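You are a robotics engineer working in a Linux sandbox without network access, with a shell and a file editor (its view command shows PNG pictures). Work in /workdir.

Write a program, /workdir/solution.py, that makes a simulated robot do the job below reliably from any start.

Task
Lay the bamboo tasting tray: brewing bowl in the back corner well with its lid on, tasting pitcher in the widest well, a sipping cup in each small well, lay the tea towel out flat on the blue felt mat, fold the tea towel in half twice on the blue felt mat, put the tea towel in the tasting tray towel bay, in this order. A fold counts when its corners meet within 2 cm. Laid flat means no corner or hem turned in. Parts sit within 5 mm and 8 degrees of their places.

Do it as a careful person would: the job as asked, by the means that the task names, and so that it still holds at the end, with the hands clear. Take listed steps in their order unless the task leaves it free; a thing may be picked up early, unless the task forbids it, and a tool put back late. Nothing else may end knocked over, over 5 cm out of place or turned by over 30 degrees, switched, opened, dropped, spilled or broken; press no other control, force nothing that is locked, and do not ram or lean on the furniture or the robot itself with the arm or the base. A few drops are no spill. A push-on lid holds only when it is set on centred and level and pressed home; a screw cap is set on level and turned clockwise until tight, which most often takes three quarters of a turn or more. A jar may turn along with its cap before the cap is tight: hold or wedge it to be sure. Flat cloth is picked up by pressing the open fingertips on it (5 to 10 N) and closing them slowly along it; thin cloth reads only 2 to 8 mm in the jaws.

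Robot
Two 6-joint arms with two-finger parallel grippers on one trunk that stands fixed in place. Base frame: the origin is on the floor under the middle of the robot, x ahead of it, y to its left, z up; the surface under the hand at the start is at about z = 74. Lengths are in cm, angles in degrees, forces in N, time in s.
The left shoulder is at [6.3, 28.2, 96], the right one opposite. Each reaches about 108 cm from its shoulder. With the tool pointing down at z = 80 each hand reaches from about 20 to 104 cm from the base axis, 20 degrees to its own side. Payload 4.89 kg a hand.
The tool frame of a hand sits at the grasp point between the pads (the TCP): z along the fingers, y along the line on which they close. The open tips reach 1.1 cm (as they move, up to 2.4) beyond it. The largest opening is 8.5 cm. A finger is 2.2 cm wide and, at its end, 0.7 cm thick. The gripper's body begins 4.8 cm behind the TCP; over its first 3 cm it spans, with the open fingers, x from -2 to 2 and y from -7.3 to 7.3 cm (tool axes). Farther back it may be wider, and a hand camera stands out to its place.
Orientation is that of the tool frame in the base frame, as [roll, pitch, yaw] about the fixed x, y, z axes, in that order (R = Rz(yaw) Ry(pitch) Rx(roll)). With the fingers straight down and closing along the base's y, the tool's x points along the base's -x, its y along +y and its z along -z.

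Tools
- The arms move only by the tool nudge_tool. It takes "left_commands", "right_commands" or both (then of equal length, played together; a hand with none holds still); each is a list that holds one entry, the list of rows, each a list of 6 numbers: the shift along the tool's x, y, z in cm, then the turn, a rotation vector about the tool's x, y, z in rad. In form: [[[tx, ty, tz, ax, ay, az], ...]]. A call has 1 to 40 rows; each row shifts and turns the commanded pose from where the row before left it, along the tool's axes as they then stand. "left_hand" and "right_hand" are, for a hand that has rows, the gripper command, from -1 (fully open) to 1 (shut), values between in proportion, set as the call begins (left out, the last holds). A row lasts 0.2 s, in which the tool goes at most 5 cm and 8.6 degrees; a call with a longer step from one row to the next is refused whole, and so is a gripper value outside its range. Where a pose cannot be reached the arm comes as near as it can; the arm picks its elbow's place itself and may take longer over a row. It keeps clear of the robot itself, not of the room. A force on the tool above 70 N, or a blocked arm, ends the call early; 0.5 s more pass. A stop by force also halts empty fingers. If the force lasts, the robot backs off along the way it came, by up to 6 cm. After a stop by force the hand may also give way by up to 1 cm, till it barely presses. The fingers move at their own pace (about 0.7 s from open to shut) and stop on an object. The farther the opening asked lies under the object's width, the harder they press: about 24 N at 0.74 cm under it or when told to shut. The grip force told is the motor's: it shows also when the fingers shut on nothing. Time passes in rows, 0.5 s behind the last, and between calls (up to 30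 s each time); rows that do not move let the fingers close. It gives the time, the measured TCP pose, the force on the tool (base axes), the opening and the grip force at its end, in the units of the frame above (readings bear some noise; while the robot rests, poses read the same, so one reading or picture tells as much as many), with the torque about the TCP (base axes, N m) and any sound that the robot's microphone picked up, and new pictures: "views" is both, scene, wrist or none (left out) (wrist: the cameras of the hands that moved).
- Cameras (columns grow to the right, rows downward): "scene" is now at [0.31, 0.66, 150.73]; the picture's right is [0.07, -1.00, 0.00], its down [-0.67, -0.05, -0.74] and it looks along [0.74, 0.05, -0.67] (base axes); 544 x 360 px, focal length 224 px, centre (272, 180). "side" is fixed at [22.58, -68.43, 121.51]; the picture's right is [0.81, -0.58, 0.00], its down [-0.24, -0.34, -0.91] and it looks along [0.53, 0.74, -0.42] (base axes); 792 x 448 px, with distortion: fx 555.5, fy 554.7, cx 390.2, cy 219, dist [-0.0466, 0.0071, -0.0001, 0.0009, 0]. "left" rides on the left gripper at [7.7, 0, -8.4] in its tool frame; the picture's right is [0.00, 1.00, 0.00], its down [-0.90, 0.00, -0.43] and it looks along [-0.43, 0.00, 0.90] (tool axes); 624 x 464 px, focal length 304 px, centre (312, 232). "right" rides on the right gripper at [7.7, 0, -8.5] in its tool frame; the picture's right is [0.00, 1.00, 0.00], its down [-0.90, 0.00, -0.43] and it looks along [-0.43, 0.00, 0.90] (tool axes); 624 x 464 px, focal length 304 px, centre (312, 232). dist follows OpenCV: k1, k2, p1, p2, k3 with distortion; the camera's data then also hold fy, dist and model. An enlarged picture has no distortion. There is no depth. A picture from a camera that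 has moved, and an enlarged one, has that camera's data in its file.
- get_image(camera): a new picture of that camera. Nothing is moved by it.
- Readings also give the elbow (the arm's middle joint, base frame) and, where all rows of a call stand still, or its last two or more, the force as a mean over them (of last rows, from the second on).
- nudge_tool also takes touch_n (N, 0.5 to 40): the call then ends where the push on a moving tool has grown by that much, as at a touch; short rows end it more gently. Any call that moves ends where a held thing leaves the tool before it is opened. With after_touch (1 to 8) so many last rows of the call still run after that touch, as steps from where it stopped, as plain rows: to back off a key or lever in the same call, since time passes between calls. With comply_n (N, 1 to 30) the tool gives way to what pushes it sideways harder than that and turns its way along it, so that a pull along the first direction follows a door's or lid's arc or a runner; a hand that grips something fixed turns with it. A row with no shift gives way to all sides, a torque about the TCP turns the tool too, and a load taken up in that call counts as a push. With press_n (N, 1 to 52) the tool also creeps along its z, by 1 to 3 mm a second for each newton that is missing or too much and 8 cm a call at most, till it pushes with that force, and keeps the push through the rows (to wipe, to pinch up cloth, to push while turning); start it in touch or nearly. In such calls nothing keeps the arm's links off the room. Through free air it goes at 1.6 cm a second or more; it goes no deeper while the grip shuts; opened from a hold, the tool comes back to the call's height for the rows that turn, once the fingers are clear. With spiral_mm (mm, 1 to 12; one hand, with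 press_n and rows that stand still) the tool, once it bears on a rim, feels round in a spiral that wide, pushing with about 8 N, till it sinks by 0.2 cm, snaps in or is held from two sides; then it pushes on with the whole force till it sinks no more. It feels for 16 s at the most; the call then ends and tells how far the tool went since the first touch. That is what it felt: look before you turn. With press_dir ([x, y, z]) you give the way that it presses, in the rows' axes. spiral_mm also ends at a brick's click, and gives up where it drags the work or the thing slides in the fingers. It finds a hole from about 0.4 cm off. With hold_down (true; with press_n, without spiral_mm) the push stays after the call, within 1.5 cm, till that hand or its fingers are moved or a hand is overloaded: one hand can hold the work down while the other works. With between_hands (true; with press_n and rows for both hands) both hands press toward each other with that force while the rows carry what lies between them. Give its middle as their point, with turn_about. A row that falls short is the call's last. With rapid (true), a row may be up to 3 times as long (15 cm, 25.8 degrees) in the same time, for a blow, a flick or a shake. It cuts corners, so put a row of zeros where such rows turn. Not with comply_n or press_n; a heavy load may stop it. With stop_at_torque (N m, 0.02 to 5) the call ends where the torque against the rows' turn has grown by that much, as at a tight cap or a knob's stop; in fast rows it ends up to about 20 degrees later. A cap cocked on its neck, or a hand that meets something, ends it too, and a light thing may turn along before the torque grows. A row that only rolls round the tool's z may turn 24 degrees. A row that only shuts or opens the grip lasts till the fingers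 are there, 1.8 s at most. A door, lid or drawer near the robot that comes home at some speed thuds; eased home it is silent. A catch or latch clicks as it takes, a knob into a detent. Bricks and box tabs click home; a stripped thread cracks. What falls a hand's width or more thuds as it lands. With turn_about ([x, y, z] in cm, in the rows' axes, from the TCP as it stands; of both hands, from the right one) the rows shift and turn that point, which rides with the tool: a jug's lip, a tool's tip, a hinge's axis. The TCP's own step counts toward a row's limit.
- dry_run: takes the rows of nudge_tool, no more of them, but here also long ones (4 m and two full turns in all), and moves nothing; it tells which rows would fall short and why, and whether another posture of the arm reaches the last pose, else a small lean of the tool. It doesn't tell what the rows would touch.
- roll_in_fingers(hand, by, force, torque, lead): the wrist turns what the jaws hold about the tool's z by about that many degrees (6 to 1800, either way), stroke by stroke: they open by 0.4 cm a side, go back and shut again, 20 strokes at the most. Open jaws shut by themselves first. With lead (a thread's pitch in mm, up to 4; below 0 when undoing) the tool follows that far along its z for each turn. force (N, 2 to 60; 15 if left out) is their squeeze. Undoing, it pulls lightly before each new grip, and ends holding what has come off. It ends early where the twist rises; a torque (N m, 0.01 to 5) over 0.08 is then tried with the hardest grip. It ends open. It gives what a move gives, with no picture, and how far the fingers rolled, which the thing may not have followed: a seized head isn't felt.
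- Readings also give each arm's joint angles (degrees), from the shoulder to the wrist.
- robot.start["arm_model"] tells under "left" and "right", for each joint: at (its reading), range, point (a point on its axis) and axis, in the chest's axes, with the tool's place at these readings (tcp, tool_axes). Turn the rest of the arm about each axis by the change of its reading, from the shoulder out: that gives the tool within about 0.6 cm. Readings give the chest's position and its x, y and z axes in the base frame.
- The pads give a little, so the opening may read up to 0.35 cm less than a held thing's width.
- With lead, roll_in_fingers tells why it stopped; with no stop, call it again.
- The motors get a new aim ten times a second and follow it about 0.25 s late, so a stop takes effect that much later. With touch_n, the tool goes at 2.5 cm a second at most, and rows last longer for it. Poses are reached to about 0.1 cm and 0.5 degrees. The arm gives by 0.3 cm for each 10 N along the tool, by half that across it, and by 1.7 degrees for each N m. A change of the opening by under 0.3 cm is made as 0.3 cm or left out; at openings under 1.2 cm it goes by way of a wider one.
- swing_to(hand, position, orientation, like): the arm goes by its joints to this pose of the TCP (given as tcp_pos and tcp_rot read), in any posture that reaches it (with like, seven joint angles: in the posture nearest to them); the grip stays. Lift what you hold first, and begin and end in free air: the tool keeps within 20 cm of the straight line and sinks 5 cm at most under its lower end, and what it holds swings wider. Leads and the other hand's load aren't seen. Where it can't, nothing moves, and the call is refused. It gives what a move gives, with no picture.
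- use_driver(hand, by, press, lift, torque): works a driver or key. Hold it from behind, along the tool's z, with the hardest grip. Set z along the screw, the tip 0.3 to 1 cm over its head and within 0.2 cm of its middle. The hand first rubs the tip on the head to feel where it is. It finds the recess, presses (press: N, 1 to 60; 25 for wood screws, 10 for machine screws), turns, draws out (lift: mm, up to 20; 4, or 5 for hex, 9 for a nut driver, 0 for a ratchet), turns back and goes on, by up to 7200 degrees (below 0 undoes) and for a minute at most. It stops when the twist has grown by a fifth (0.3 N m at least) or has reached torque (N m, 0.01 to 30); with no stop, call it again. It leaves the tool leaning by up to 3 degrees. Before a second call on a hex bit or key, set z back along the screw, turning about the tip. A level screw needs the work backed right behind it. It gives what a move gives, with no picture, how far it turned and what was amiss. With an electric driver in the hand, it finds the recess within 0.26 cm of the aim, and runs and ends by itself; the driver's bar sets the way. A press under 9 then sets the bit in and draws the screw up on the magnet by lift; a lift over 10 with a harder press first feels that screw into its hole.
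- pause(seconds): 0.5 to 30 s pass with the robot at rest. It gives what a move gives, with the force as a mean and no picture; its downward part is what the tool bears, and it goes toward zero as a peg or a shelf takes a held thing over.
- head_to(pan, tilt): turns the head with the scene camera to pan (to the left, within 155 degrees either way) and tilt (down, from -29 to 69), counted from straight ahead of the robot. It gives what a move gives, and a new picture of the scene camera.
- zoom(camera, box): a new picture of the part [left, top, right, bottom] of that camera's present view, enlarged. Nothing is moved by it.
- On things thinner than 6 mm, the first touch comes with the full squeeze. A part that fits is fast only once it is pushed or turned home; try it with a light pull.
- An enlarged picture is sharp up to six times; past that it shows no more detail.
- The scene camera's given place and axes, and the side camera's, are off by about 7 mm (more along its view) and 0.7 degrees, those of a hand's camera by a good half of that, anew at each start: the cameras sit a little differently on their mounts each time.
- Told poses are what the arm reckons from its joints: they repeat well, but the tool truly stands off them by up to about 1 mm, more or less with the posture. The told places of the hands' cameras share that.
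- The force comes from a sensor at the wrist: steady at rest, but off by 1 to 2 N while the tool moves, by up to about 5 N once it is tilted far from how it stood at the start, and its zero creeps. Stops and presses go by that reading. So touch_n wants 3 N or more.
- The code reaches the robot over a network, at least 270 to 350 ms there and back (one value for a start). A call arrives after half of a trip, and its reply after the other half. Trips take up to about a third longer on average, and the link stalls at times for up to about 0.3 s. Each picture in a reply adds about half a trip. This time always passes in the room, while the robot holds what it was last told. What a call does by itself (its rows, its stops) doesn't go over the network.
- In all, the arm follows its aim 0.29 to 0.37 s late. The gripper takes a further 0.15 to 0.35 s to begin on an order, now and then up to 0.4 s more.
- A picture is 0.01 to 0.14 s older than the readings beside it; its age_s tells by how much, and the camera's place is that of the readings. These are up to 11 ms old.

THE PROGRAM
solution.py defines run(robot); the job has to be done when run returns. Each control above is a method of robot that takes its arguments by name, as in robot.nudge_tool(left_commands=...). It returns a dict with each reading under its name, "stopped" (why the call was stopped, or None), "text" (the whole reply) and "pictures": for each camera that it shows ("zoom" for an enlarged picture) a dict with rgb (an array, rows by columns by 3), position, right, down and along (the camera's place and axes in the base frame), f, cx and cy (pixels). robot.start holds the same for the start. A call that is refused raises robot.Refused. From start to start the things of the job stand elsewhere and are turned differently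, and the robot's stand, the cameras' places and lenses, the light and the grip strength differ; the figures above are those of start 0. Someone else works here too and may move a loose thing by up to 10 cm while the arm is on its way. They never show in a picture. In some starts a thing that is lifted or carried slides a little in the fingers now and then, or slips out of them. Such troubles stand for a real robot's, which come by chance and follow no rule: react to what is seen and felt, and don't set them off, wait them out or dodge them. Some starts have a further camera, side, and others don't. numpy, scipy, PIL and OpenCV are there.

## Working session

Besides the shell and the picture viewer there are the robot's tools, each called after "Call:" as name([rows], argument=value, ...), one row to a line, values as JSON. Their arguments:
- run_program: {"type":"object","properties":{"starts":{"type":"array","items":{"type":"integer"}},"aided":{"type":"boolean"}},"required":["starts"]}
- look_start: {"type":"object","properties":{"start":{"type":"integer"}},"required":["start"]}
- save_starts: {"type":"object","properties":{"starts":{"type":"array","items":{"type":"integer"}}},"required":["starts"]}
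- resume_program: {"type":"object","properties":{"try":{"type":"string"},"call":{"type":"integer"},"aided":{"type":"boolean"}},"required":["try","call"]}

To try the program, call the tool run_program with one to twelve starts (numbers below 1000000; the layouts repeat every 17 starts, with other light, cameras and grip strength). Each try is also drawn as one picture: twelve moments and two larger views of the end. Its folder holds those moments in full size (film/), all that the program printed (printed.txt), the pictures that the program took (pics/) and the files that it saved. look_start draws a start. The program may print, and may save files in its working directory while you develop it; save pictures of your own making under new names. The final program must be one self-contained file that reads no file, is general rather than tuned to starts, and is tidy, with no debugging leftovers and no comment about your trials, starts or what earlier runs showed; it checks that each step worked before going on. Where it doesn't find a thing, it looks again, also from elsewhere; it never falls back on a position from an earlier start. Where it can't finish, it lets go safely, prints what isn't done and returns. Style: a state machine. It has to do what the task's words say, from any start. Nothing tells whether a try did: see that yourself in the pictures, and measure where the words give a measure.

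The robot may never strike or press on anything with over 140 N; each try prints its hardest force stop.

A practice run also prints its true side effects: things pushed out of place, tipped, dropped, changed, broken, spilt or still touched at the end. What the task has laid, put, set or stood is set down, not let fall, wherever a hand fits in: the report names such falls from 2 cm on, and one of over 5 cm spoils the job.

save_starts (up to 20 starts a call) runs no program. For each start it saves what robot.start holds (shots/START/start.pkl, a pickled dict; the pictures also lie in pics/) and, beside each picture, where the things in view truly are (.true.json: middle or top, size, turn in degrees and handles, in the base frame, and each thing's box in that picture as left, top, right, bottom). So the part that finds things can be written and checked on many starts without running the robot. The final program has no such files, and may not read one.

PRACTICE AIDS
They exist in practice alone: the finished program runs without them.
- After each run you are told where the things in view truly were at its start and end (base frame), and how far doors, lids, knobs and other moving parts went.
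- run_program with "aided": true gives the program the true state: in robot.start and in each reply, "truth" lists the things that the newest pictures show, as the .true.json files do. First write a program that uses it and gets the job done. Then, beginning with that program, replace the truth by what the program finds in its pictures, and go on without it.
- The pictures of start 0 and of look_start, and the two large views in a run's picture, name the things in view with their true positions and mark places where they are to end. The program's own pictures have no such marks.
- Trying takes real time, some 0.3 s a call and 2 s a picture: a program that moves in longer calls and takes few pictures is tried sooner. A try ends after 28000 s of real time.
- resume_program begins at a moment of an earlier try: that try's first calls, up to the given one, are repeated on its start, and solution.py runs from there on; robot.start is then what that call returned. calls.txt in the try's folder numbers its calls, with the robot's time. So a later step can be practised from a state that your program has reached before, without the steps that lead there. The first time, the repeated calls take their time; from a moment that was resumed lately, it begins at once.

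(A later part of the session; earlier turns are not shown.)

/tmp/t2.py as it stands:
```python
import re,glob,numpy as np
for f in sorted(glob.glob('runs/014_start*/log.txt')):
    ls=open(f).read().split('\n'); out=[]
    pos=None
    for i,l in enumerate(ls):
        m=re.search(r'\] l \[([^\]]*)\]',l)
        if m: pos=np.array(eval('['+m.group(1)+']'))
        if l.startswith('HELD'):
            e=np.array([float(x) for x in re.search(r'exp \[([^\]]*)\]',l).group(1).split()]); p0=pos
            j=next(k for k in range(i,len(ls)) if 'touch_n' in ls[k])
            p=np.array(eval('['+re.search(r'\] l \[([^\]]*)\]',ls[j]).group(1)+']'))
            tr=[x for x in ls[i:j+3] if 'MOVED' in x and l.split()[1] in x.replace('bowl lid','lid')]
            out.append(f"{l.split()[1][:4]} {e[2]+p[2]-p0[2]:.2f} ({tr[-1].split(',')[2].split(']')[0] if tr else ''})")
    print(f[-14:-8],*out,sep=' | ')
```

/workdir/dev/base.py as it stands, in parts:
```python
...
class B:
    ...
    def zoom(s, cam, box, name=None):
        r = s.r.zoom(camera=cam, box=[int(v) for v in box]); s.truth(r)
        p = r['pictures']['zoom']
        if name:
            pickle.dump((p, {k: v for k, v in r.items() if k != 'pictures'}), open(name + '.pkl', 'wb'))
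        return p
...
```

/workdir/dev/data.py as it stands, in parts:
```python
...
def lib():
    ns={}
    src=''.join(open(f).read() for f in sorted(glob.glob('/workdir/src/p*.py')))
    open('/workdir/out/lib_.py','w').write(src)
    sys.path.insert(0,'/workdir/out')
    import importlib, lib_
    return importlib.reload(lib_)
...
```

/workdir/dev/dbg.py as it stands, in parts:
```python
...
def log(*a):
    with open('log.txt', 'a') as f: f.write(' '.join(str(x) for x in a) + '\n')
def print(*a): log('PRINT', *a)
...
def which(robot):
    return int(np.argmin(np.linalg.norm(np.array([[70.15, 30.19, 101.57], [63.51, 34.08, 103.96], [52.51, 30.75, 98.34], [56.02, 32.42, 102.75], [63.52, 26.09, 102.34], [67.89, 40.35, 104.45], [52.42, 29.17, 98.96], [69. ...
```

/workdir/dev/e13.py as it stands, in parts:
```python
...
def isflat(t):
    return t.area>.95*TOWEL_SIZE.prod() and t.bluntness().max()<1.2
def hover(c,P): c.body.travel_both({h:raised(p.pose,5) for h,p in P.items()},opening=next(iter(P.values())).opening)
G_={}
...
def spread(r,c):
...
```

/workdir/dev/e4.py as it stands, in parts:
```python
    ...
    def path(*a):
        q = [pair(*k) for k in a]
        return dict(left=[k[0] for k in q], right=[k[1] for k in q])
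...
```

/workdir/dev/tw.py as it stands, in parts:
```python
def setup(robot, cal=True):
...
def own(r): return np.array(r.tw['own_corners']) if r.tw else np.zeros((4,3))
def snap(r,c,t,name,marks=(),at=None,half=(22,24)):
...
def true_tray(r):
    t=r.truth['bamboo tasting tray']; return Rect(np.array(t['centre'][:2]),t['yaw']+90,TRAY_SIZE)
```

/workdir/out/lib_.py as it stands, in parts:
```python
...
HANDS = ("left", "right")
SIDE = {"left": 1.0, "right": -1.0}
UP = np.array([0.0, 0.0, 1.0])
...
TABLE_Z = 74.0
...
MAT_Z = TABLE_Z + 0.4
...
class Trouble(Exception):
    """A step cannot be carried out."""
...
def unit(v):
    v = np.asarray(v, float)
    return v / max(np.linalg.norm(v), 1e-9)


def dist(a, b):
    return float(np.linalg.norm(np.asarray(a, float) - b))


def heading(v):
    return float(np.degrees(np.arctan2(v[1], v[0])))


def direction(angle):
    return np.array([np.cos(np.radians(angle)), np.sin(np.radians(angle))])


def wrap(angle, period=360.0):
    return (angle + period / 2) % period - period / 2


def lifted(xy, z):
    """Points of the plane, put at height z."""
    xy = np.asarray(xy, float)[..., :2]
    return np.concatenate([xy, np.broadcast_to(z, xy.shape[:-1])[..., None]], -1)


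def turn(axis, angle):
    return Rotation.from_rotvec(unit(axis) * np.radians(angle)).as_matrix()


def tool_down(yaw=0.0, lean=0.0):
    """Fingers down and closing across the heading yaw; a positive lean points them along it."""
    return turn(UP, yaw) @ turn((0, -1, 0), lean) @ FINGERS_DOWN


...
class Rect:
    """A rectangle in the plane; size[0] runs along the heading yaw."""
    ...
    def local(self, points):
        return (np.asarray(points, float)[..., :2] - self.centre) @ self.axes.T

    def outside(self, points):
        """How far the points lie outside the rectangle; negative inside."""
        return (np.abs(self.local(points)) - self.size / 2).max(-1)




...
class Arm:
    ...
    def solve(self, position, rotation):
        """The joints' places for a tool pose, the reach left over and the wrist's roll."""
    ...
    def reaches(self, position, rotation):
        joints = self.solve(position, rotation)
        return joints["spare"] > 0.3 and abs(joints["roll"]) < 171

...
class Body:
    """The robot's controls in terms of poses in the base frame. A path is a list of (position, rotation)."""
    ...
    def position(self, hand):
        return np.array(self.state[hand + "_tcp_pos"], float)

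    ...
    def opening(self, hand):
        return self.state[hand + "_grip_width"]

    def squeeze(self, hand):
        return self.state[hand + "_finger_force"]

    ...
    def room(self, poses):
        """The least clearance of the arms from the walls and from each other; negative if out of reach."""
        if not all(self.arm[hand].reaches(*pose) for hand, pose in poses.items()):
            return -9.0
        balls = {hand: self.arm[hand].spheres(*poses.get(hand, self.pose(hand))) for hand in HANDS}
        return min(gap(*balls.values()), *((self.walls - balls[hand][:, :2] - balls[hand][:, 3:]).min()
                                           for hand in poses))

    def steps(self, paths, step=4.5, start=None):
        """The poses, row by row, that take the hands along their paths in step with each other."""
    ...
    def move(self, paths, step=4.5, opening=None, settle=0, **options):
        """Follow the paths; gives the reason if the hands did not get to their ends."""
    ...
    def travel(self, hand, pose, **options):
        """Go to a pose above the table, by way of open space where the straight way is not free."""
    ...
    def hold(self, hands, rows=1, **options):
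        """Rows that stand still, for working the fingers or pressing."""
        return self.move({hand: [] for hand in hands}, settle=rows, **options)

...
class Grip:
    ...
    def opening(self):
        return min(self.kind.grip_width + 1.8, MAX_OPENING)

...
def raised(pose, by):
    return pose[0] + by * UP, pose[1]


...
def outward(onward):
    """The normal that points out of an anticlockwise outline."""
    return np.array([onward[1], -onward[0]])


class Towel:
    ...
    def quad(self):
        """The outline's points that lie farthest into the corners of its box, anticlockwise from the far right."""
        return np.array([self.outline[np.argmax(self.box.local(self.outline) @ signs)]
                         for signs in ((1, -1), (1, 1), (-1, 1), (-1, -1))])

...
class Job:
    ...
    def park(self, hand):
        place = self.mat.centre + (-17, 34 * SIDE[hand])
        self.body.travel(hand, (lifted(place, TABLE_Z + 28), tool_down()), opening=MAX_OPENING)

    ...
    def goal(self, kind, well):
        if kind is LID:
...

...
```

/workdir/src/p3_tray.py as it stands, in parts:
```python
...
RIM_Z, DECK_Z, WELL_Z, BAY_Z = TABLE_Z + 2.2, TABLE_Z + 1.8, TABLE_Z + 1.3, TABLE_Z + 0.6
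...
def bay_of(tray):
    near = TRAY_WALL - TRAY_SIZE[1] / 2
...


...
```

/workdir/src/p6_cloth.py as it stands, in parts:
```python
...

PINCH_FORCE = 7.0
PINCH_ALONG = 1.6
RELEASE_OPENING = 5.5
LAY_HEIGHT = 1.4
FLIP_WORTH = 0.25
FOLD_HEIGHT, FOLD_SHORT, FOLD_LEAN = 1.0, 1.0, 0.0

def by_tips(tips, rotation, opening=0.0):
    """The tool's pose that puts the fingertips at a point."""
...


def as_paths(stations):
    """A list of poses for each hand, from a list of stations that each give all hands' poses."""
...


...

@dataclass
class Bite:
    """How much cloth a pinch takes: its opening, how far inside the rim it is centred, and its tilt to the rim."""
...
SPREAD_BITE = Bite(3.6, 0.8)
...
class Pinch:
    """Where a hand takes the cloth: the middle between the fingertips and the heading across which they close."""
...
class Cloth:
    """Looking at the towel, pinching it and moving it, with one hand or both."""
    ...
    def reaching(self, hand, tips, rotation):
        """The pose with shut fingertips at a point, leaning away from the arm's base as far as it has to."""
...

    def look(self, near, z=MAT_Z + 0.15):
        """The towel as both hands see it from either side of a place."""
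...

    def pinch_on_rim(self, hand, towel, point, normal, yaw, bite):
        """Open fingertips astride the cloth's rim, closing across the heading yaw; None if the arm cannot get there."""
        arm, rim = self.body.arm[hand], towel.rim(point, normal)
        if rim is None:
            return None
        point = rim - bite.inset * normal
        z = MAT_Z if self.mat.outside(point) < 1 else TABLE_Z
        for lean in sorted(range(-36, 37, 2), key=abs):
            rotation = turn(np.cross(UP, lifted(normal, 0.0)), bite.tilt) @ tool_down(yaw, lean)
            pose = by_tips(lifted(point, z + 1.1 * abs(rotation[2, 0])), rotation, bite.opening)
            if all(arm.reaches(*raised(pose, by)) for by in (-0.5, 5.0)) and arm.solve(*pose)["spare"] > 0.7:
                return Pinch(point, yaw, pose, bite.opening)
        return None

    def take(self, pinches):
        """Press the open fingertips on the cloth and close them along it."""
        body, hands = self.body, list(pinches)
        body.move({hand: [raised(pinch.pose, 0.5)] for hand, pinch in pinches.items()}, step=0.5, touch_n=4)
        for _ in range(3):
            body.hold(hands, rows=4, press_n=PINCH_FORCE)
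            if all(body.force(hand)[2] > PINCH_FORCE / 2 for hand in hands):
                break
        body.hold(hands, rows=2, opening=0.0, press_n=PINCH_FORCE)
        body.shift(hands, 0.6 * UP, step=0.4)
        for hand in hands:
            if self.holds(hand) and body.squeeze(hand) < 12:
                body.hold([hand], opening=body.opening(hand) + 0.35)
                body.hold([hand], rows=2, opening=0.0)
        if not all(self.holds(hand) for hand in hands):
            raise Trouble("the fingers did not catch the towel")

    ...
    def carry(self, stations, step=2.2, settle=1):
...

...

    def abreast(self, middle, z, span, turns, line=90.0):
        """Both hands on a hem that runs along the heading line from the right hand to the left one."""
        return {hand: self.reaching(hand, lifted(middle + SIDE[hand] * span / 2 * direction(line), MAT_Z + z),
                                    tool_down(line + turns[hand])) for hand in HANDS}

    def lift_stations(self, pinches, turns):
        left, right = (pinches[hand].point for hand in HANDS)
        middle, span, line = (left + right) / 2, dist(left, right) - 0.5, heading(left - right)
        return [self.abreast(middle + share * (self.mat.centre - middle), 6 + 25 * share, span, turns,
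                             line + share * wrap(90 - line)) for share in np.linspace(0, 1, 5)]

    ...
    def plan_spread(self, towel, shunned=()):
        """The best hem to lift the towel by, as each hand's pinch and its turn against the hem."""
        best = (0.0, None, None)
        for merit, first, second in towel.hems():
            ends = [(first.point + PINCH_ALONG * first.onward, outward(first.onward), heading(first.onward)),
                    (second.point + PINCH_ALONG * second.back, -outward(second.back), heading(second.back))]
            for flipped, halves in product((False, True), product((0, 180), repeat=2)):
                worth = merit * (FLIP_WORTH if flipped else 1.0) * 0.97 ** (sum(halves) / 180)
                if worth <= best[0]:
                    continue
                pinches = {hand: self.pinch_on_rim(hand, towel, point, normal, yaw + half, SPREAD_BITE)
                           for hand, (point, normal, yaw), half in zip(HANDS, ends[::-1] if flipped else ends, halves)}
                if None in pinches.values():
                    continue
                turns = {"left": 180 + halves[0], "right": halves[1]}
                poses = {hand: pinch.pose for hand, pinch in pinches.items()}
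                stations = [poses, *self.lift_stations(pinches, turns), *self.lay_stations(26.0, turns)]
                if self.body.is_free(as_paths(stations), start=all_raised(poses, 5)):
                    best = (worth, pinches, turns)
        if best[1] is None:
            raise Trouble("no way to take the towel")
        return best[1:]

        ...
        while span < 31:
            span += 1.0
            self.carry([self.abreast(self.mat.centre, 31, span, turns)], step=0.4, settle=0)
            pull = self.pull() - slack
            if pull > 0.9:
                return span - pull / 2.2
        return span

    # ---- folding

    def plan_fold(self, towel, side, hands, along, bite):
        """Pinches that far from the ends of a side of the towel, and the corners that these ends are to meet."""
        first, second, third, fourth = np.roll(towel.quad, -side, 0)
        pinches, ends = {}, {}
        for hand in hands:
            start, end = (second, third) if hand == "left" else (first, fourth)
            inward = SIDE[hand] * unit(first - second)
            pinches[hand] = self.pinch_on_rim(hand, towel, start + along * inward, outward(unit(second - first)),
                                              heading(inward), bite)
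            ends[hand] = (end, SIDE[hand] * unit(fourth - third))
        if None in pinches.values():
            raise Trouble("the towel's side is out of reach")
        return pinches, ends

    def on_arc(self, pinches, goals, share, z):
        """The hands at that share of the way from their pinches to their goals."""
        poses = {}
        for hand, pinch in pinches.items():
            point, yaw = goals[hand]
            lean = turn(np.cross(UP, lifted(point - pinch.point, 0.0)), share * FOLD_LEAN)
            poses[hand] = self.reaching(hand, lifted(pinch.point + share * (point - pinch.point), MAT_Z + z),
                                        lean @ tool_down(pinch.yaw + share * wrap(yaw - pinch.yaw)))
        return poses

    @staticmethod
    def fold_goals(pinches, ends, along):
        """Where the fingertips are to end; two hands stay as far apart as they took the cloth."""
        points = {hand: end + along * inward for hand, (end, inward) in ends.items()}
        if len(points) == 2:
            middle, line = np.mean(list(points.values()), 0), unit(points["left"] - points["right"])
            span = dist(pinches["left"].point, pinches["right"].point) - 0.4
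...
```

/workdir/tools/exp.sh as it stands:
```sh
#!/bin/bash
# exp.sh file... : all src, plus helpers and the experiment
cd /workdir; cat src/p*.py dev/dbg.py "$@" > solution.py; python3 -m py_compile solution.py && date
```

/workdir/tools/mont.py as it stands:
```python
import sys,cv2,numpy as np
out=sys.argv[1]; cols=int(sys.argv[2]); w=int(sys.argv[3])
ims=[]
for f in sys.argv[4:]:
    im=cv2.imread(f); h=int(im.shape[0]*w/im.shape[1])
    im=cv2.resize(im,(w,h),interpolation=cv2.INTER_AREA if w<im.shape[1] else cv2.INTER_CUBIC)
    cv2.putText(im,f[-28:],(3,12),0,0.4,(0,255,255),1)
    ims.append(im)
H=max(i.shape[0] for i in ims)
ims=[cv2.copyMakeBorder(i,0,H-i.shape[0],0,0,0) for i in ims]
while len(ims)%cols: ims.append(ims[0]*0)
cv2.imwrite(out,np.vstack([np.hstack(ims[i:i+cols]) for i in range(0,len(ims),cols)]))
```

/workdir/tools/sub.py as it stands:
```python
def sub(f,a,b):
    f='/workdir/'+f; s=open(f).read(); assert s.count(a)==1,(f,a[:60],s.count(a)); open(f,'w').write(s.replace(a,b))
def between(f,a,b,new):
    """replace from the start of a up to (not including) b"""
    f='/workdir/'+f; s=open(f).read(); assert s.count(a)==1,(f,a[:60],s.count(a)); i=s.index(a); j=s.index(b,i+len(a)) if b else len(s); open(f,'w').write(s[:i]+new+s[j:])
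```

```bash
cd /workdir; for s in 0 1 2 3 4 5 6 7 8 9 10 11; do echo == $s; grep -E '^(VARIANT|GRAB|GAPS|CRASH|TROUBLE)' runs/021_start$s/log.txt | sed -E 's/Bite//g; s/\{.left.: array.*//' | cut -c1-140; done; python tools/mont.py out/m.png 6 300 $(for s in 0 1 2 3 4 5; do ls runs/021_start$s/v_*fold0.png; done; for s in 0 1 2 3 4 5; do ls runs/021_start$s/v_*fold1.png; done; for s in 6 7 8 9 10 11; do ls runs/021_start$s/v_*fold0.png; done; for s in 6 7 8 9 10 11; do ls runs/021_start$s/v_*fold1.png; done)
```

```text
== 0
VARIANT (opening=3.6, inset=1.4, tilt=0.0) 1.6 1.2 0 (opening=5.0, inset=1.4, tilt=0)
GRAB f0 True [(0.23, 23.4), (0.23, 23.7)] 
GAPS {'03': 1.6, '12': 1.7}
GRAB f1 True [(0.23, 23.7)] 
GAPS {'01': 3.1, '02': 1.6, '12': 2.2}
GRAB st True [(0.23, 23.9)] 
GAPS {'02': 4.9}
== 1
VARIANT (opening=4.4, inset=1.2, tilt=0.0) 1.6 1.2 0 (opening=5.0, inset=1.4, tilt=3)
GRAB f0 True [(0.29, 20.5), (0.24, 20.9)] 
GAPS {'03': 2.0, '12': 1.7}
GRAB f1 True [(0.29, 15.0)] 
GAPS {'01': 6.8, '02': 4.2, '12': 2.9}
GRAB st True [(0.24, 20.7)] 
GAPS {}
== 2
VARIANT (opening=3.6, inset=2.2, tilt=0.0) 1.6 1.2 0 (opening=5.0, inset=1.4, tilt=0)
GRAB f0 True [(0.16, 33.5), (0.16, 32.5)] 
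GAPS {'03': 3.4, '12': 3.4}
GRAB f1 True [(0.23, 36.2)] 
GAPS {'01': 2.8, '02': 4.5, '12': 3.1}
GRAB st True [(0.23, 36.4)] 
GAPS {'02': 5.3, '12': 7.3}
== 3
VARIANT (opening=3.6, inset=1.4, tilt=0.0) 5.0 1.2 0 (opening=5.0, inset=1.4, tilt=3)
GRAB f0 True [(0.24, 31.1), (0.24, 31.2)] 
GAPS {'03': 3.1, '12': 3.9}
GRAB f1 True [(0.27, 30.9)] 
GAPS {'01': 3.6, '02': 4.3, '03': 5.6, '12': 3.5, '13': 3.6, '23': 1.9}
GRAB st True [(0.93, 30.0)] 
GAPS {'01': 3.4, '02': 4.7, '03': 4.2, '12': 3.5, '13': 4.3, '23': 3.2}
== 4
VARIANT (opening=4.4, inset=1.2, tilt=0.0) 5.0 1.2 0 (opening=5.0, inset=1.4, tilt=0)
GRAB f0 True [(0.25, 23.9), (0.25, 23.2)] 
GAPS {'03': 4.0, '12': 3.7}
GRAB f1 True [(0.25, 23.9)] 
GAPS {'01': 2.0, '02': 4.5, '12': 2.7}
GRAB st True [(0.31, 24.0)] 
GAPS {'01': 1.7, '02': 3.8, '12': 4.2, '23': 7.9}
== 5
VARIANT (opening=3.6, inset=2.2, tilt=0.0) 5.0 1.2 0 (opening=5.0, inset=1.4, tilt=3)
GRAB f0 True [(0.24, 12.4), (0.24, 28.1)] 
GAPS {'03': 3.8, '12': 3.3}
GRAB f1 True [(0.19, 31.3)] 
GAPS {'01': 3.6, '02': 2.4, '12': 2.7}
GRAB st True [(0.32, 30.4)] 
GAPS {'01': 4.3, '02': 5.5, '03': 8.7, '12': 2.0, '13': 8.6, '23': 8.1}
== 6
VARIANT (opening=3.6, inset=1.4, tilt=0.0) 1.6 2.2 35 (opening=5.0, inset=1.4, tilt=0)
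GRAB f0 True [(0.24, 43.1), (0.24, 43.4)] 
GAPS {'03': 1.7, '12': 1.7}
GRAB f1 True [(0.24, 18.8)] 
GAPS {'01': 5.2, '02': 2.7, '12': 2.7}
GRAB st True [(0.27, 12.1)] 
GAPS {'01': 5.0, '02': 8.3}
== 7
VARIANT (opening=4.4, inset=1.2, tilt=0.0) 1.6 2.2 35 (opening=5.0, inset=1.4, tilt=3)
GRAB f0 True [(0.17, 23.8), (0.23, 23.7)] 
GAPS {'03': 2.0, '12': 1.7}
GRAB f1 True [(0.96, 21.4)] 
GAPS {'01': 3.4, '02': 2.8, '12': 1.7}
GRAB st True [(0.23, 14.8)] 
GAPS {'01': 7.2, '02': 5.2}
== 8
VARIANT (opening=3.6, inset=2.2, tilt=0.0) 1.6 2.2 35 (opening=5.0, inset=1.4, tilt=0)
GRAB f0 True [(0.25, 26.4), (0.25, 26.3)] 
GAPS {'01': 3.5, '23': 3.1}
GRAB f1 True [(0.25, 25.2)] 
GAPS {'12': 2.3, '13': 4.1, '23': 2.8}
GRAB st True [(0.65, 26.1)] 
GAPS {'01': 8.6, '02': 6.7, '03': 4.6, '12': 2.1, '13': 4.2, '23': 2.6}
== 9
VARIANT (opening=3.6, inset=1.4, tilt=0.0) 5.0 2.2 35 (opening=5.0, inset=1.4, tilt=3)
GRAB f0 True [(0.23, 30.7), (0.23, 31.0)] 
GAPS {'03': 2.0, '12': 1.4}
GRAB f1 True [(0.23, 30.8)] 
GAPS {'01': 2.1, '02': 2.0, '12': 3.2}
GRAB st True [(0.21, 30.9)] 
GAPS {'02': 1.9}
== 10
VARIANT (opening=4.4, inset=1.2, tilt=0.0) 5.0 2.2 35 (opening=5.0, inset=1.4, tilt=0)
GRAB f0 True [(0.21, 42.3), (0.21, 42.7)] 
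GAPS {'01': 1.6, '23': 2.1}
GRAB f1 True [(0.25, 42.8)] 
CRASH ,t,f'fold{k}'); log('GAPS',gaps(r))
== 11
VARIANT (opening=3.6, inset=2.2, tilt=0.0) 5.0 2.2 35 (opening=5.0, inset=1.4, tilt=3)
GRAB f0 True [(0.23, 17.0), (0.2, 19.2)] 
GAPS {'03': 3.3, '12': 6.9}
GRAB f1 True [(0.2, 20.4)] 
GAPS {'01': 5.1, '02': 4.2, '03': 4.7, '12': 6.5, '13': 6.5, '23': 1.5}
GRAB st True [(0.55, 13.3)] 
GAPS {'01': 8.2, '02': 4.1, '03': 3.5, '12': 4.2, '13': 6.3, '23': 2.9}ls: cannot access 'runs/021_start10/v_*fold1.png': No such file or directory
```

View /workdir/out/m.png

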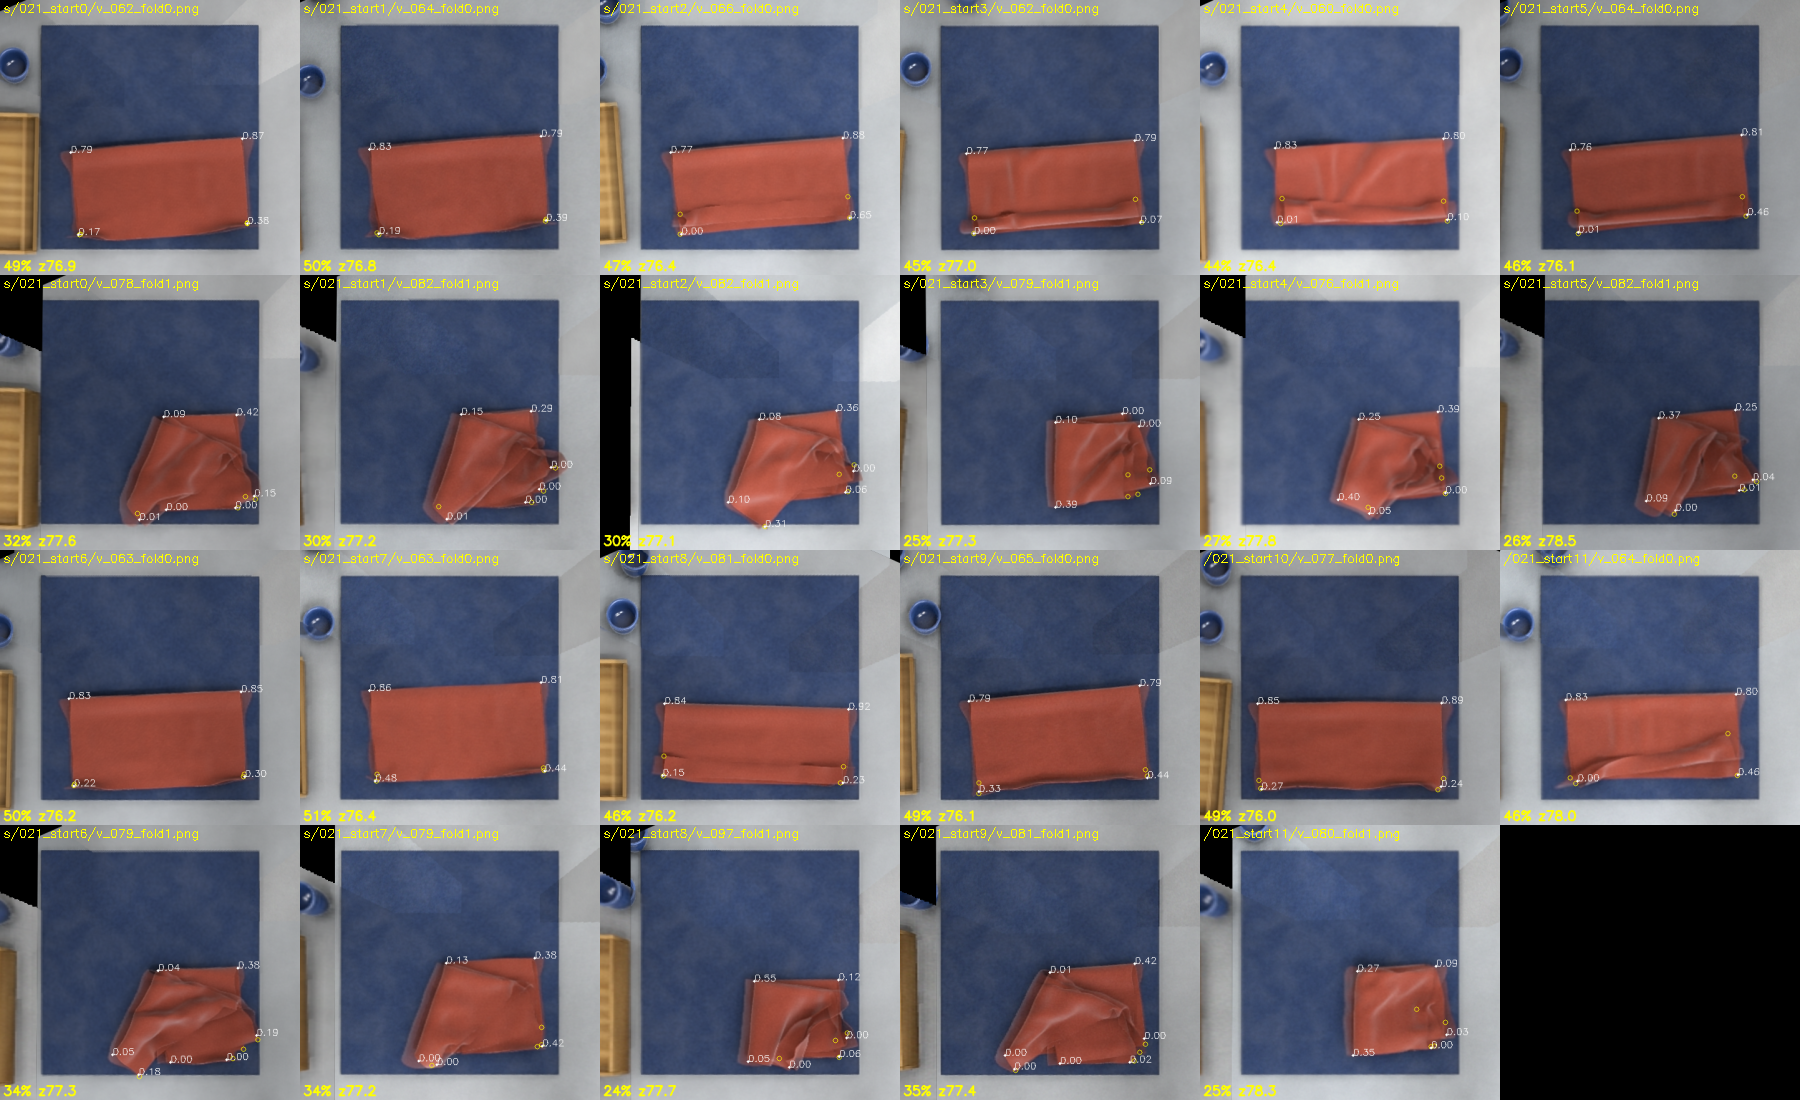

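```bash
cd /workdir
cp src/p6_cloth.py dev/p6_flip.py; cat out/t2.py | head -40; cat dev/data.py
```

```text
import sys,re,ast,time; sys.path.insert(0,'/workdir/dev')
from data import *
L=lib(); L.log=print; np.set_printoptions(precision=2,suppress=True)
class R: pass
for s in range(12):
    run=f'019_start{s}'; lg=open(f'/workdir/runs/{run}/log.txt').read()
    E={h:np.array(e) for h,e in ast.literal_eval(re.search(r'CAL (.*)',lg)[1]).items()}
    r=R(); r.start=start(s); b=L.Body(r); mat=L.Rect(np.array([81,-5.5]),0.,np.array([36.,35.])); b.walls=mat.centre+(L.TABLE_BACK,L.TABLE_LEFT)+L.WALL_GAP; c=L.Cloth(b,mat)
    rs=picnums(run,'right')[6:]
    for k,(bb,line) in enumerate(zip(rs,re.findall(r'LOOK.*',lg))):
        if k==0: continue
        V=[runview(L,run,bb-1,E['left']),runview(L,run,bb,E['right'])]
        O=np.array(ast.literal_eval(re.search(r'own (\[\[.*\]\])',line)[1]))
        t=L.Towel(V,O.mean(0)[:2]); msg=''
        try:
            P,G=c.plan_fold(t,0,L.HANDS); ps={h:p.pose for h,p in P.items()}
            msg=[round(np.degrees(np.arccos(-p.pose[1][2,2]))) for p in P.values()], b.is_free(L.as_paths([ps]+[c.on_arc(P,G,x,5) for x in (.1,.5,1)]),start=L.all_raised(ps,5))
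        except L.Trouble as e: msg=e
        print(s,k,line.split()[-2:],round(t.area),t.sides,t.bluntness(),np.linalg.norm(t.quad[:,None]-O[:,:2],axis=2).min(1),msg)
import pickle, json, glob, sys, cv2, numpy as np
sys.path.insert(0,'/workdir')
def lib():
    ns={}
    src=''.join(open(f).read() for f in sorted(glob.glob('/workdir/src/p*.py')))
    open('/workdir/out/lib_.py','w').write(src)
    sys.path.insert(0,'/workdir/out')
    import importlib, lib_
    return importlib.reload(lib_)
def views(s, run='010'):
    d=pickle.load(open(f'/workdir/runs/{run}_start{s}/views.pkl','rb'))
    for k in d: d[k]['rgb']=cv2.imdecode(d[k]['rgb'],1)
    return d
def truth(s):
    T=[]
    seen=set()
    for f in sorted(glob.glob(f'/workdir/shots/{s}/pics/*.true.json')):
        for t in json.load(open(f))['things']:
            k=(t['name'],tuple(t.get('centre',t.get('top'))))
            if k not in seen: seen.add(k); T.append(t)
    return T
def start(s): return pickle.load(open(f'/workdir/shots/{s}/start.pkl','rb'))
def save(f,rgb): cv2.imwrite('/workdir/out/'+f, rgb[...,::-1] if rgb.ndim==3 else rgb)
def grid(ims,cols):
    H=max(i.shape[0] for i in ims); W=max(i.shape[1] for i in ims)
    ims=[cv2.copyMakeBorder(i if i.ndim==3 else np.dstack([i]*3),0,H-i.shape[0],0,W-i.shape[1],0) for i in ims]
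    while len(ims)%cols: ims.append(ims[0]*0)
    return np.vstack([np.hstack(ims[i:i+cols]) for i in range(0,len(ims),cols)])
S=[0,1,3,10,11,12]
def mk(L,s,d,k,err=np.zeros(6)):
    hand='right' if k[0]=='r' else 'left'
    g=L.white_balance(start(s)['pictures'][hand]['rgb'])
    return L.View.of(d[k],g).shifted(err).without_fingers(*d[k]['tool'])
def errs(): return pickle.load(open('/workdir/out/E.pkl','rb'))
def u8(a): return np.clip(a*255,0,255).astype(np.uint8)

def runpic(run, n):
    f=glob.glob(f'/workdir/runs/{run}/pics/{n:03d}_*.json')
    f=[x for x in f if 'true' not in x][0] if isinstance(n,int) else None
    return loadpic(f)
def loadpic(f):
    d=json.load(open(f)); d['rgb']=cv2.imread(f[:-5]+'.png')[...,::-1]; d['name']=f.split('_')[-1][:-5]
    return d
def tool_of(p):
    T=np.array([[0,1,0],[-.9025,0,-.4307],[-.4307,0,.9025]]).T
    C=np.column_stack([p['right'],p['down'],p['along']])
    from scipy.spatial.transform import Rotation
    R=Rotation.from_matrix(C@T.T).as_matrix()
    return np.array(p['position'])-R@[7.7,0,-8.45],R
def runview(L, run, n, err=np.zeros(6), opening=8.5):
    p=runpic(run,n); g=L.white_balance(loadpic(f"/workdir/runs/{run}/pics/000_{p['name']}.json")['rgb'])
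    v=L.View.of(p,g).shifted(err)
    return v.without_fingers(*tool_of(p),opening) if p['name'] in('left','right') else v
def picnums(run,name): return sorted(int(f.split('/')[-1][:3]) for f in glob.glob(f'/workdir/runs/{run}/pics/*_{name}.png'))
```

```bash
cd /workdir; python - <<'EOF'
import sys; sys.path.insert(0,'tools')
from sub import *
f='src/p6_cloth.py'
between(f,'    # ---- folding',None,'''    # ---- folding

    def plan_fold(self, towel, side, turns, opening):
        """Pinches at both ends of the line from the middle of a side of the towel to the middle of the opposite one."""
        corners = np.roll(towel.quad, -side, 0)
        ends = {"left": corners[:2].mean(0), "right": corners[2:].mean(0)}
        line = heading(ends["left"] - ends["right"])
        pinches = {hand: self.pinch_on_rim(hand, towel, end, SIDE[hand] * direction(line), line + turns[hand], opening,
                                           FOLD_INSET) for hand, end in ends.items()}
        if None in pinches.values():
            raise Trouble("the towel is out of reach")
        return pinches

    def drape_stations(self, ends, turns, drop, goal, line, way, floor=MAT_Z):
        """Lift the towel by its fold line till it hangs, and draw it down sideways so that the line ends at the goal."""
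        left, right = (ends[hand][:2] for hand in HANDS)
        middle, span, start = (left + right) / 2, dist(left, right) - 0.3, heading(left - right)
        ahead, top = way * direction(line - 90), floor - MAT_Z + drop + 2.0
        above = goal - (drop + 5) * ahead
        stations = [self.abreast(middle, z, span, turns, start) for z in (max(end[2] for end in ends.values()) - MAT_Z + 1, top)]
        stations += [self.abreast(middle + share * (above - middle), top, span, turns, start + share * wrap(line - start))
                     for share in (0.25, 0.5, 0.75, 1.0)]
        return stations + [self.abreast(goal - back * ahead, floor - MAT_Z + z, span, turns, line, way * share * FOLD_LEAN)
                           for back, z, share in ((drop + 1, drop - 1.0, 0.0), (3.5, 3.5, 1.0), (0.0, FOLD_HEIGHT, 1.0))]
''')
between(f,'@dataclass\nclass Bite','@dataclass\nclass Pinch','')
between(f,'    def pinch_on_rim(self','    def take(self','''    def pinch_on_rim(self, hand, towel, point, normal, yaw, opening, inset):
        """Open fingertips that far inside the cloth's rim, closing across the heading yaw; None if out of reach."""
        arm, rim = self.body.arm[hand], towel.rim(point, normal)
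        if rim is None:
            return None
        point = rim - inset * normal
        z = MAT_Z if self.mat.outside(point) < 1 else TABLE_Z
        for lean in sorted(range(-36, 37, 2), key=abs):
            rotation = tool_down(yaw, lean)
            pose = by_tips(lifted(point, z + 1.1 * abs(rotation[2, 0])), rotation, opening)
            if all(arm.reaches(*raised(pose, by)) for by in (-0.5, 5.0)) and arm.solve(*pose)["spare"] > 0.7:
                return Pinch(point, yaw, pose, opening)
        return None

''')
sub(f,"yaw + half, SPREAD_BITE)","yaw + half, HEM_OPENING, HEM_INSET)")
sub(f,"PINCH_FORCE = 7.0\n","PINCH_FORCE = 7.0\nHEM_OPENING, HEM_INSET = 3.6, 0.8\nFOLD_INSET = 1.6\n")
sub(f,"FOLD_HEIGHT, FOLD_SHORT, FOLD_LEAN = 1.0, 1.0, 0.0","FOLD_HEIGHT, FOLD_LEAN = 1.2, 20.0")
between(f,'    def abreast(self','    def lift_stations','''    def abreast(self, middle, z, span, turns, line=90.0, lean=0.0):
        """Both hands on a line of that heading from the right hand to the left one, leaning about it."""
        along = direction(line)
        return {hand: self.reaching(hand, lifted(middle + SIDE[hand] * span / 2 * along, MAT_Z + z),
                                    turn(lifted(along, 0.0), lean) @ tool_down(line + turns[hand])) for hand in HANDS}

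''')
EOF
cat > out/t3.py <<'EOF'
import sys; sys.path.insert(0,'/workdir/dev')
from data import *
L=lib(); np.set_printoptions(precision=1,suppress=True)
class R: pass
r=R(); r.start=start(0); b=L.Body(r); mat=L.Rect(np.array([81,-5.5]),0.,np.array([36.,35.])); b.walls=mat.centre+(L.TABLE_BACK,L.TABLE_LEFT)+L.WALL_GAP; c=L.Cloth(b,mat)
def chk(name,l,rr,turns,drop,goal,line,way,floor=74.4):
    for lean in (0,20,35):
        L.FOLD_LEAN=lean
        S=c.drape_stations({'left':np.array([*l,74.4]),'right':np.array([*rr,74.4])},turns,drop,np.array(goal),line,way,floor)
        print(name,lean,'room %.1f'%min(b.room(p) for p in b.steps(L.as_paths(S),start=S[0])),np.array([b.room(s) for s in S]),[round(np.degrees(np.arccos(-p[1][2,2]))) for p in S[-1].values()])
chk('f1 I +x',(79.5,6.5),(81,-18),{'left':180,'right':0},12.8,(80.5,-5.5),90,1)
chk('f1 I -x',(79.5,6.5),(81,-18),{'left':180,'right':0},12.8,(70,-5.5),90,-1)
chk('f1 II +y',(79.5,6.5),(81,-18),{'left':180,'right':180},12.8,(79,0),180,1)
chk('f1 II -y',(79.5,6.5),(81,-18),{'left':180,'right':180},12.8,(79,-13),180,-1)
chk('f1 II 135',(79.5,6.5),(81,-18),{'left':180,'right':180},12.8,(84,-1),135,1)
for w,x in ((1,82),(-1,72)):
  for sp in (11.5,8.5): chk(f'f2 abreast {w} {sp}',(79,-1.6),(79,-1.6-sp),{'left':180,'right':0},11.5,(x,-6),90,w)
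chk('f2 foreaft',(67.5,-5),(79,-5),{'left':180,'right':0},11.5,(73,-10),180,-1)
chk('stow',(80,0),(80,-11.5),{'left':180,'right':0},11.5,(67,29),90,-1,74.6)
chk('stow',(80,0),(80,-11.5),{'left':180,'right':0},11.5,(79,29),90,1,74.6)
EOF
python out/t3.py
```

```text
f1 I +x 0 room 15.6 [15.6 15.6 15.6 15.6 15.6 15.6 15.6 15.6 15.6] [0, 0]
f1 I +x 20 room 15.6 [15.6 15.6 15.6 15.6 15.6 15.6 15.6 15.6 15.8] [18, 20]
f1 I +x 35 room 15.6 [15.6 15.6 15.6 15.6 15.6 15.6 15.6 16.7 17.2] [22, 27]
f1 I -x 0 room 15.6 [15.6 15.6 15.6 15.6 15.6 15.8 15.6 15.6 15.6] [0, 0]
f1 I -x 20 room 15.6 [15.6 15.6 15.6 15.6 15.6 15.8 15.6 15.6 15.6] [20, 20]
f1 I -x 35 room 15.6 [15.6 15.6 15.6 15.6 15.6 15.8 15.6 15.6 15.6] [35, 35]
f1 II +y 0 room 2.5 [9.  9.  9.  9.  6.3 4.  4.2 2.6 2.5] [0, 8]
f1 II +y 20 room 0.5 [9.  9.  9.  9.  6.3 4.  4.2 0.8 0.5] [20, 21]
f1 II +y 35 room -0.6 [ 9.   9.   9.   9.   6.3  4.   4.2 -0.6 -0.4] [35, 33]
f1 II -y 0 room 1.6 [9.  9.  9.  9.  7.4 1.6 1.8 3.6 4.2] [0, 0]
f1 II -y 20 room 1.6 [9.  9.  9.  9.  7.4 1.6 1.8 4.  3.9] [20, 20]
f1 II -y 35 room 1.6 [9.  9.  9.  9.  7.4 1.6 1.8 4.5 5.6] [31, 35]
f1 II 135 0 room 8.7 [9.  9.  9.  9.  9.  9.  9.  9.  8.7] [0, 4]
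f1 II 135 20 room 8.0 [9.  9.  9.  9.  9.  9.  9.  8.1 8. ] [20, 9]
f1 II 135 35 room 7.8 [9.  9.  9.  9.  9.  9.  9.  7.8 7.9] [35, 14]
f2 abreast 1 11.5 0 room 2.6 [2.6 2.6 2.6 2.6 2.6 2.6 2.6 2.6 2.6] [0, 0]
f2 abreast 1 11.5 20 room 2.6 [2.6 2.6 2.6 2.6 2.6 2.6 2.6 3.1 3.9] [12, 20]
f2 abreast 1 11.5 35 room 2.6 [2.6 2.6 2.6 2.6 2.6 2.6 2.6 5.2 6.3] [18, 21]
f2 abreast 1 8.5 0 room -0.4 [-0.4 -0.4 -0.4 -0.4 -0.4 -0.4 -0.4 -0.4 -0.4] [0, 0]
f2 abreast 1 8.5 20 room -0.4 [-0.4 -0.4 -0.4 -0.4 -0.4 -0.4 -0.4  0.4  1.3] [11, 18]
f2 abreast 1 8.5 35 room -0.4 [-0.4 -0.4 -0.4 -0.4 -0.4 -0.4 -0.4  2.7  3.7] [17, 21]
f2 abreast -1 11.5 0 room 2.6 [2.6 2.6 2.6 2.6 3.1 3.6 2.6 2.6 2.6] [0, 0]
f2 abreast -1 11.5 20 room 2.6 [2.6 2.6 2.6 2.6 3.1 3.6 2.6 2.6 2.6] [20, 20]
f2 abreast -1 11.5 35 room 2.6 [2.6 2.6 2.6 2.6 3.1 3.6 2.6 2.6 2.6] [35, 35]
f2 abreast -1 8.5 0 room -0.4 [-0.4 -0.4 -0.4 -0.4  0.4  0.9 -0.4 -0.4 -0.4] [0, 0]
f2 abreast -1 8.5 20 room -0.4 [-0.4 -0.4 -0.4 -0.4  0.4  0.9 -0.4 -0.4 -0.4] [20, 20]
f2 abreast -1 8.5 35 room -0.4 [-0.4 -0.4 -0.4 -0.4  0.4  0.9 -0.4 -0.4 -0.4] [35, 35]
f2 foreaft 0 room -5.5 [-5.  -5.  -4.6 -4.3 -4.  -3.7 -4.1 -5.1 -5.5] [0, 0]
f2 foreaft 20 room -9.0 [-5.  -5.  -4.6 -4.3 -4.  -3.7 -4.1 -6.1 -9. ] [20, 20]
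f2 foreaft 35 room -9.0 [-5.  -5.  -4.6 -4.3 -4.  -3.7 -4.1 -9.  -9. ] [34, 35]
stow 0 room 2.6 [2.6 2.6 2.6 2.9 4.8 6.3 5.7 2.9 2.6] [0, 0]
stow 20 room 2.6 [2.6 2.6 2.6 2.9 4.8 6.3 5.7 2.6 2.6] [20, 20]
stow 35 room 2.6 [2.6 2.6 2.6 2.9 4.8 6.3 5.7 2.6 2.6] [35, 35]
stow 0 room 2.6 [2.6 2.6 2.6 2.6 2.6 2.6 2.6 4.3 5.3] [0, 16]
stow 20 room 2.6 [2.6 2.6 2.6 2.6 2.6 2.6 2.6 6.3 6.2] [20, 21]
stow 35 room 2.6 [2.6 2.6 2.6 2.6 2.6 2.6 2.6 6.1 6.1] [35, 29]
```

```bash
cd /workdir; python - <<'EOF'
import sys; sys.path.insert(0,'tools')
from sub import *
f='src/p6_cloth.py'
sub(f,'''        left, right = (ends[hand][:2] for hand in HANDS)
        middle, span, start = (left + right) / 2, dist(left, right) - 0.3, heading(left - right)
''','''        left, right = (ends[hand] for hand in HANDS)
        middle, span, start = (left + right)[:2] / 2, dist(left, right) - 0.3, heading(left - right)
''')
sub(f,'''        along = direction(line)
        return {hand: self.reaching(hand, lifted(middle + SIDE[hand] * span / 2 * along, MAT_Z + z),
                                    turn(lifted(along, 0.0), lean) @ tool_down(line + turns[hand])) for hand in HANDS}
''','''        along = direction(line)
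        return {hand: self.reaching(hand, lifted(middle + SIDE[hand] * span / 2 * along, MAT_Z + z),
                                    turn(lifted(along, 0.0), lean) @ tool_down(line + turns[hand], splay(span)))
                for hand in HANDS}
''')
sub(f,'''@dataclass
class Pinch''','''def splay(span):
    """How far hands that close together lean apart, to leave room for the wrists."""
    return max(14.5 - span, 0.0) * 2.0


@dataclass
class Pinch''')
sub(f,"yaw, opening, inset):","yaw, opening, inset, best_lean=0.0):")
sub(f,"sorted(range(-36, 37, 2), key=abs)","sorted(range(-36, 37, 2), key=lambda lean: abs(lean - best_lean))")
sub(f,'''                                           FOLD_INSET) for hand, end in ends.items()}''','''                                           FOLD_INSET, splay(dist(*ends.values()) - 2 * FOLD_INSET))
                   for hand, end in ends.items()}''')
EOF
sed -n '1,/^def grab/p' dev/e13.py | head -n -1 > dev/common.py; cat >> dev/common.py <<'EOF'
def gaps(r):
    O=own(r); return {f'{a}{b}':(round(dist(O[a,:2],O[b,:2]),1),round(dist(O[a],O[b]),1)) for a,b in combinations(range(4),2) if dist(O[a],O[b])<9}
def run(robot):
    try: run2(robot)
    except Exception: log('CRASH',traceback.format_exc()[-700:])
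def scene(r,name):
    p=r.zoom(camera='scene',box=[215,130,355,235])['pictures']['zoom']
    cv2.imwrite('s_%03d_%s.png'%(r.n,name),p['rgb'][...,::-1])
EOF
cat > dev/e14.py <<'EOF'
def let_out(c,hands):
    b=c.body; b.hold(hands,rows=2,opening=2.6)
    b.move({h:[(b.position(h)-3*b.rotation(h)[:,2],b.rotation(h)),(b.position(h)-3*b.rotation(h)[:,2]+5*UP,b.rotation(h))] for h in hands},step=1.5)
def lay(r,c,S,name,hands=HANDS):
    S=[{h:s[h] for h in hands} for s in S]
    c.carry(S[:6],step=2.2); scene(r,name+'hang'); log('HANG',own(r).tolist(),r.tw['top_z'],[c.tips(h) for h in hands])
    c.carry(S[6:],step=1.2); scene(r,name+'laid'); log('LAID',own(r).tolist(),gaps(r),[c.tips(h) for h in hands])
    let_out(c,hands)
def tips(c): return {h:c.tips(h) for h in HANDS}
def run2(robot):
    global FOLD_HEIGHT,FOLD_LEAN
    v=which(robot); r,j,b,c=setup(robot); G_.update(r=r,c=c); r.head_to(pan=-4,tilt=44)
    op=[4.,5.5][v//6]; FOLD_LEAN,FOLD_HEIGHT=[(0,1.),(15,1.3),(28,1.6)][v%3]; mode=['both','tent6','tent9','one'][v%4]
    log("VARIANT",op,FOLD_LEAN,mode)
    t=spread(r,c)
    if not isflat(t): return
    T={'left':180,'right':180}; P=c.plan_fold(t,1,T,op); hover(c,P); c.take(P); log('GRAB',[(b.opening(h),b.squeeze(h)) for h in HANDS],{h:p.point for h,p in P.items()})
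    lay(r,c,c.drape_stations(tips(c),T,14.8-op/2,c.mat.centre+(0,5),162,1),'f0')
    t=c.look(c.mat.centre); snap(r,c,t,'fold0'); log('GAPS0',gaps(r))
    T={'left':180,'right':0}; P=c.plan_fold(t,1,T,op); hands=HANDS; A,B=P['left'].point,P['right'].point; u=unit(B-A)
    if mode=='both': hover(c,P); c.take(P); E=tips(c)
    else:
        j.park('right'); hover(c,{'left':P['left']}); c.take({'left':P['left']})
        if mode=='one': hands=['left']; E={'left':c.tips('left'),'right':lifted(B,c.tips('left')[2])}
        else:
            h=float(mode[4:]); pos,rot=by_tips(lifted(A,MAT_Z+h),tool_down(P['left'].yaw,12)); c.carry([{'left':(pos,rot)}],step=1.); scene(r,'tent')
            s=np.sqrt(12.8**2-h*h)*.76; rot=tool_down(P['right'].yaw,22); pose=by_tips(lifted(A+s*u,MAT_Z+.95),rot,7.)
            b.travel('right',(pose[0]-5*rot[:,2],rot),opening=7.); r.get_image(camera='right'); log('TENT',own(r).tolist())
            b.move({'right':[pose]},step=.5,touch_n=4); b.hold(['right'],rows=2,opening=0.); scene(r,'tent2'); E=tips(c)
    log('GRAB',[(b.opening(h),b.squeeze(h)) for h in HANDS],E)
    lay(r,c,c.drape_stations(E,T,13.7-op/2,c.mat.centre+(-8,0),90,-1),'f1',hands)
    t=c.look(c.mat.centre); snap(r,c,t,'fold1'); log('GAPS1',gaps(r))
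    a,e=t.quad[2],t.quad[3]; u=unit(a-e); hands=HANDS if v%2==0 else ['left']; ends={'left':a-2*u,'right':e+2*u}
    at=ends if len(hands)==2 else {'left':(a+e)/2}
    P={h:c.pinch_on_rim(h,t,p,outward(-u),heading(u)+T[h],4.5,1.2,splay(dist(a,e)-4)*(len(hands)-1)) for h,p in at.items()}
    if len(hands)==1: j.park('right')
    hover(c,P); c.take(P); log('GRAB',[(b.opening(h),b.squeeze(h)) for h in hands])
    bay=bay_of(true_tray(r)); E=tips(c); goal=bay.at(-5.5,0)
    if len(hands)==1: E['right']=E['left']-lifted(14.8*u,0); goal=bay.at(-5.5,-7.25)
    lay(r,c,c.drape_stations(E,T,12.5,goal,bay.yaw+90,-1,BAY_Z+.5),'bay',hands)
    t=c.look(bay.centre,BAY_Z+.5); snap(r,c,t,'bay',at=bay.centre); log('GAPS2',gaps(r),bay.local(own(r)).tolist())
EOF
tools/exp.sh dev/tw.py dev/common.py dev/e14.py
cat >> out/t3.py <<'EOF'
print()
chk('f1',(79.5,6.5),(81,-18),{'left':180,'right':180},12.8,(81,-.5),162,1)
for sp in (11.5,8.5,7): chk(f'f2 {sp}',(80.5,-1.6),(80.5-sp*.31,-1.6-sp*.95),{'left':180,'right':0},11.5,(73,-5.5),90,-1)
for h in (6,9):
    A=np.array([80.5,-1.6]); u=L.direction(72+180); s=np.sqrt(12.8**2-h*h)*.76
    print(b.room({'left':L.by_tips(L.lifted(A,74.4+h),L.tool_down(252,12)),'right':L.by_tips(L.lifted(A+s*u,75.3),L.tool_down(72,22),7.)}))
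EOF
python out/t3.py | tail -n 14; grep -n "def bay_of" -A5 src/p3_tray.py
```

```text
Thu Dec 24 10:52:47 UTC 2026
f1 0 room 5.6 [9.  9.  9.  9.  8.5 5.6 6.  6.2 6.1] [0, 8]
f1 20 room 5.4 [9.  9.  9.  9.  8.5 5.6 6.  5.7 5.9] [20, 17]
f1 35 room 5.2 [9.  9.  9.  9.  8.5 5.6 6.  5.6 5.8] [35, 28]
f2 11.5 0 room 5.7 [5.7 5.7 5.7 5.7 6.1 6.3 5.7 5.7 5.7] [7, 7]
f2 11.5 20 room 5.7 [5.7 5.7 5.7 5.7 6.1 6.3 5.7 5.7 5.7] [21, 21]
f2 11.5 35 room 5.6 [5.7 5.7 5.7 5.7 6.1 6.3 5.7 5.7 5.7] [36, 36]
f2 8.5 0 room 5.4 [5.4 5.4 5.4 5.4 5.6 6.1 5.4 5.4 5.4] [13, 13]
f2 8.5 20 room 5.4 [5.4 5.4 5.4 5.4 5.6 6.1 5.4 5.4 5.4] [24, 24]
f2 8.5 35 room 5.3 [5.4 5.4 5.4 5.4 5.6 6.1 5.4 5.4 5.4] [37, 37]
f2 7 0 room 5.3 [5.3 5.3 5.3 5.3 5.5 5.7 5.3 5.3 5.3] [16, 16]
f2 7 20 room 5.2 [5.3 5.3 5.3 5.3 5.5 5.7 5.3 5.3 5.3] [25, 25]
f2 7 35 room 5.1 [5.3 5.3 5.3 5.3 5.5 5.7 5.3 5.3 5.3] [38, 38]
8.307577473891783
7.327668937214287
165:def bay_of(tray):
166-    near = TRAY_WALL - TRAY_SIZE[1] / 2
167-    return Rect(tray.at(0, (near + DECK_EDGE) / 2), tray.yaw,
168-                np.array([TRAY_SIZE[0] - 2 * TRAY_WALL, DECK_EDGE - near]))
169-
170-
```

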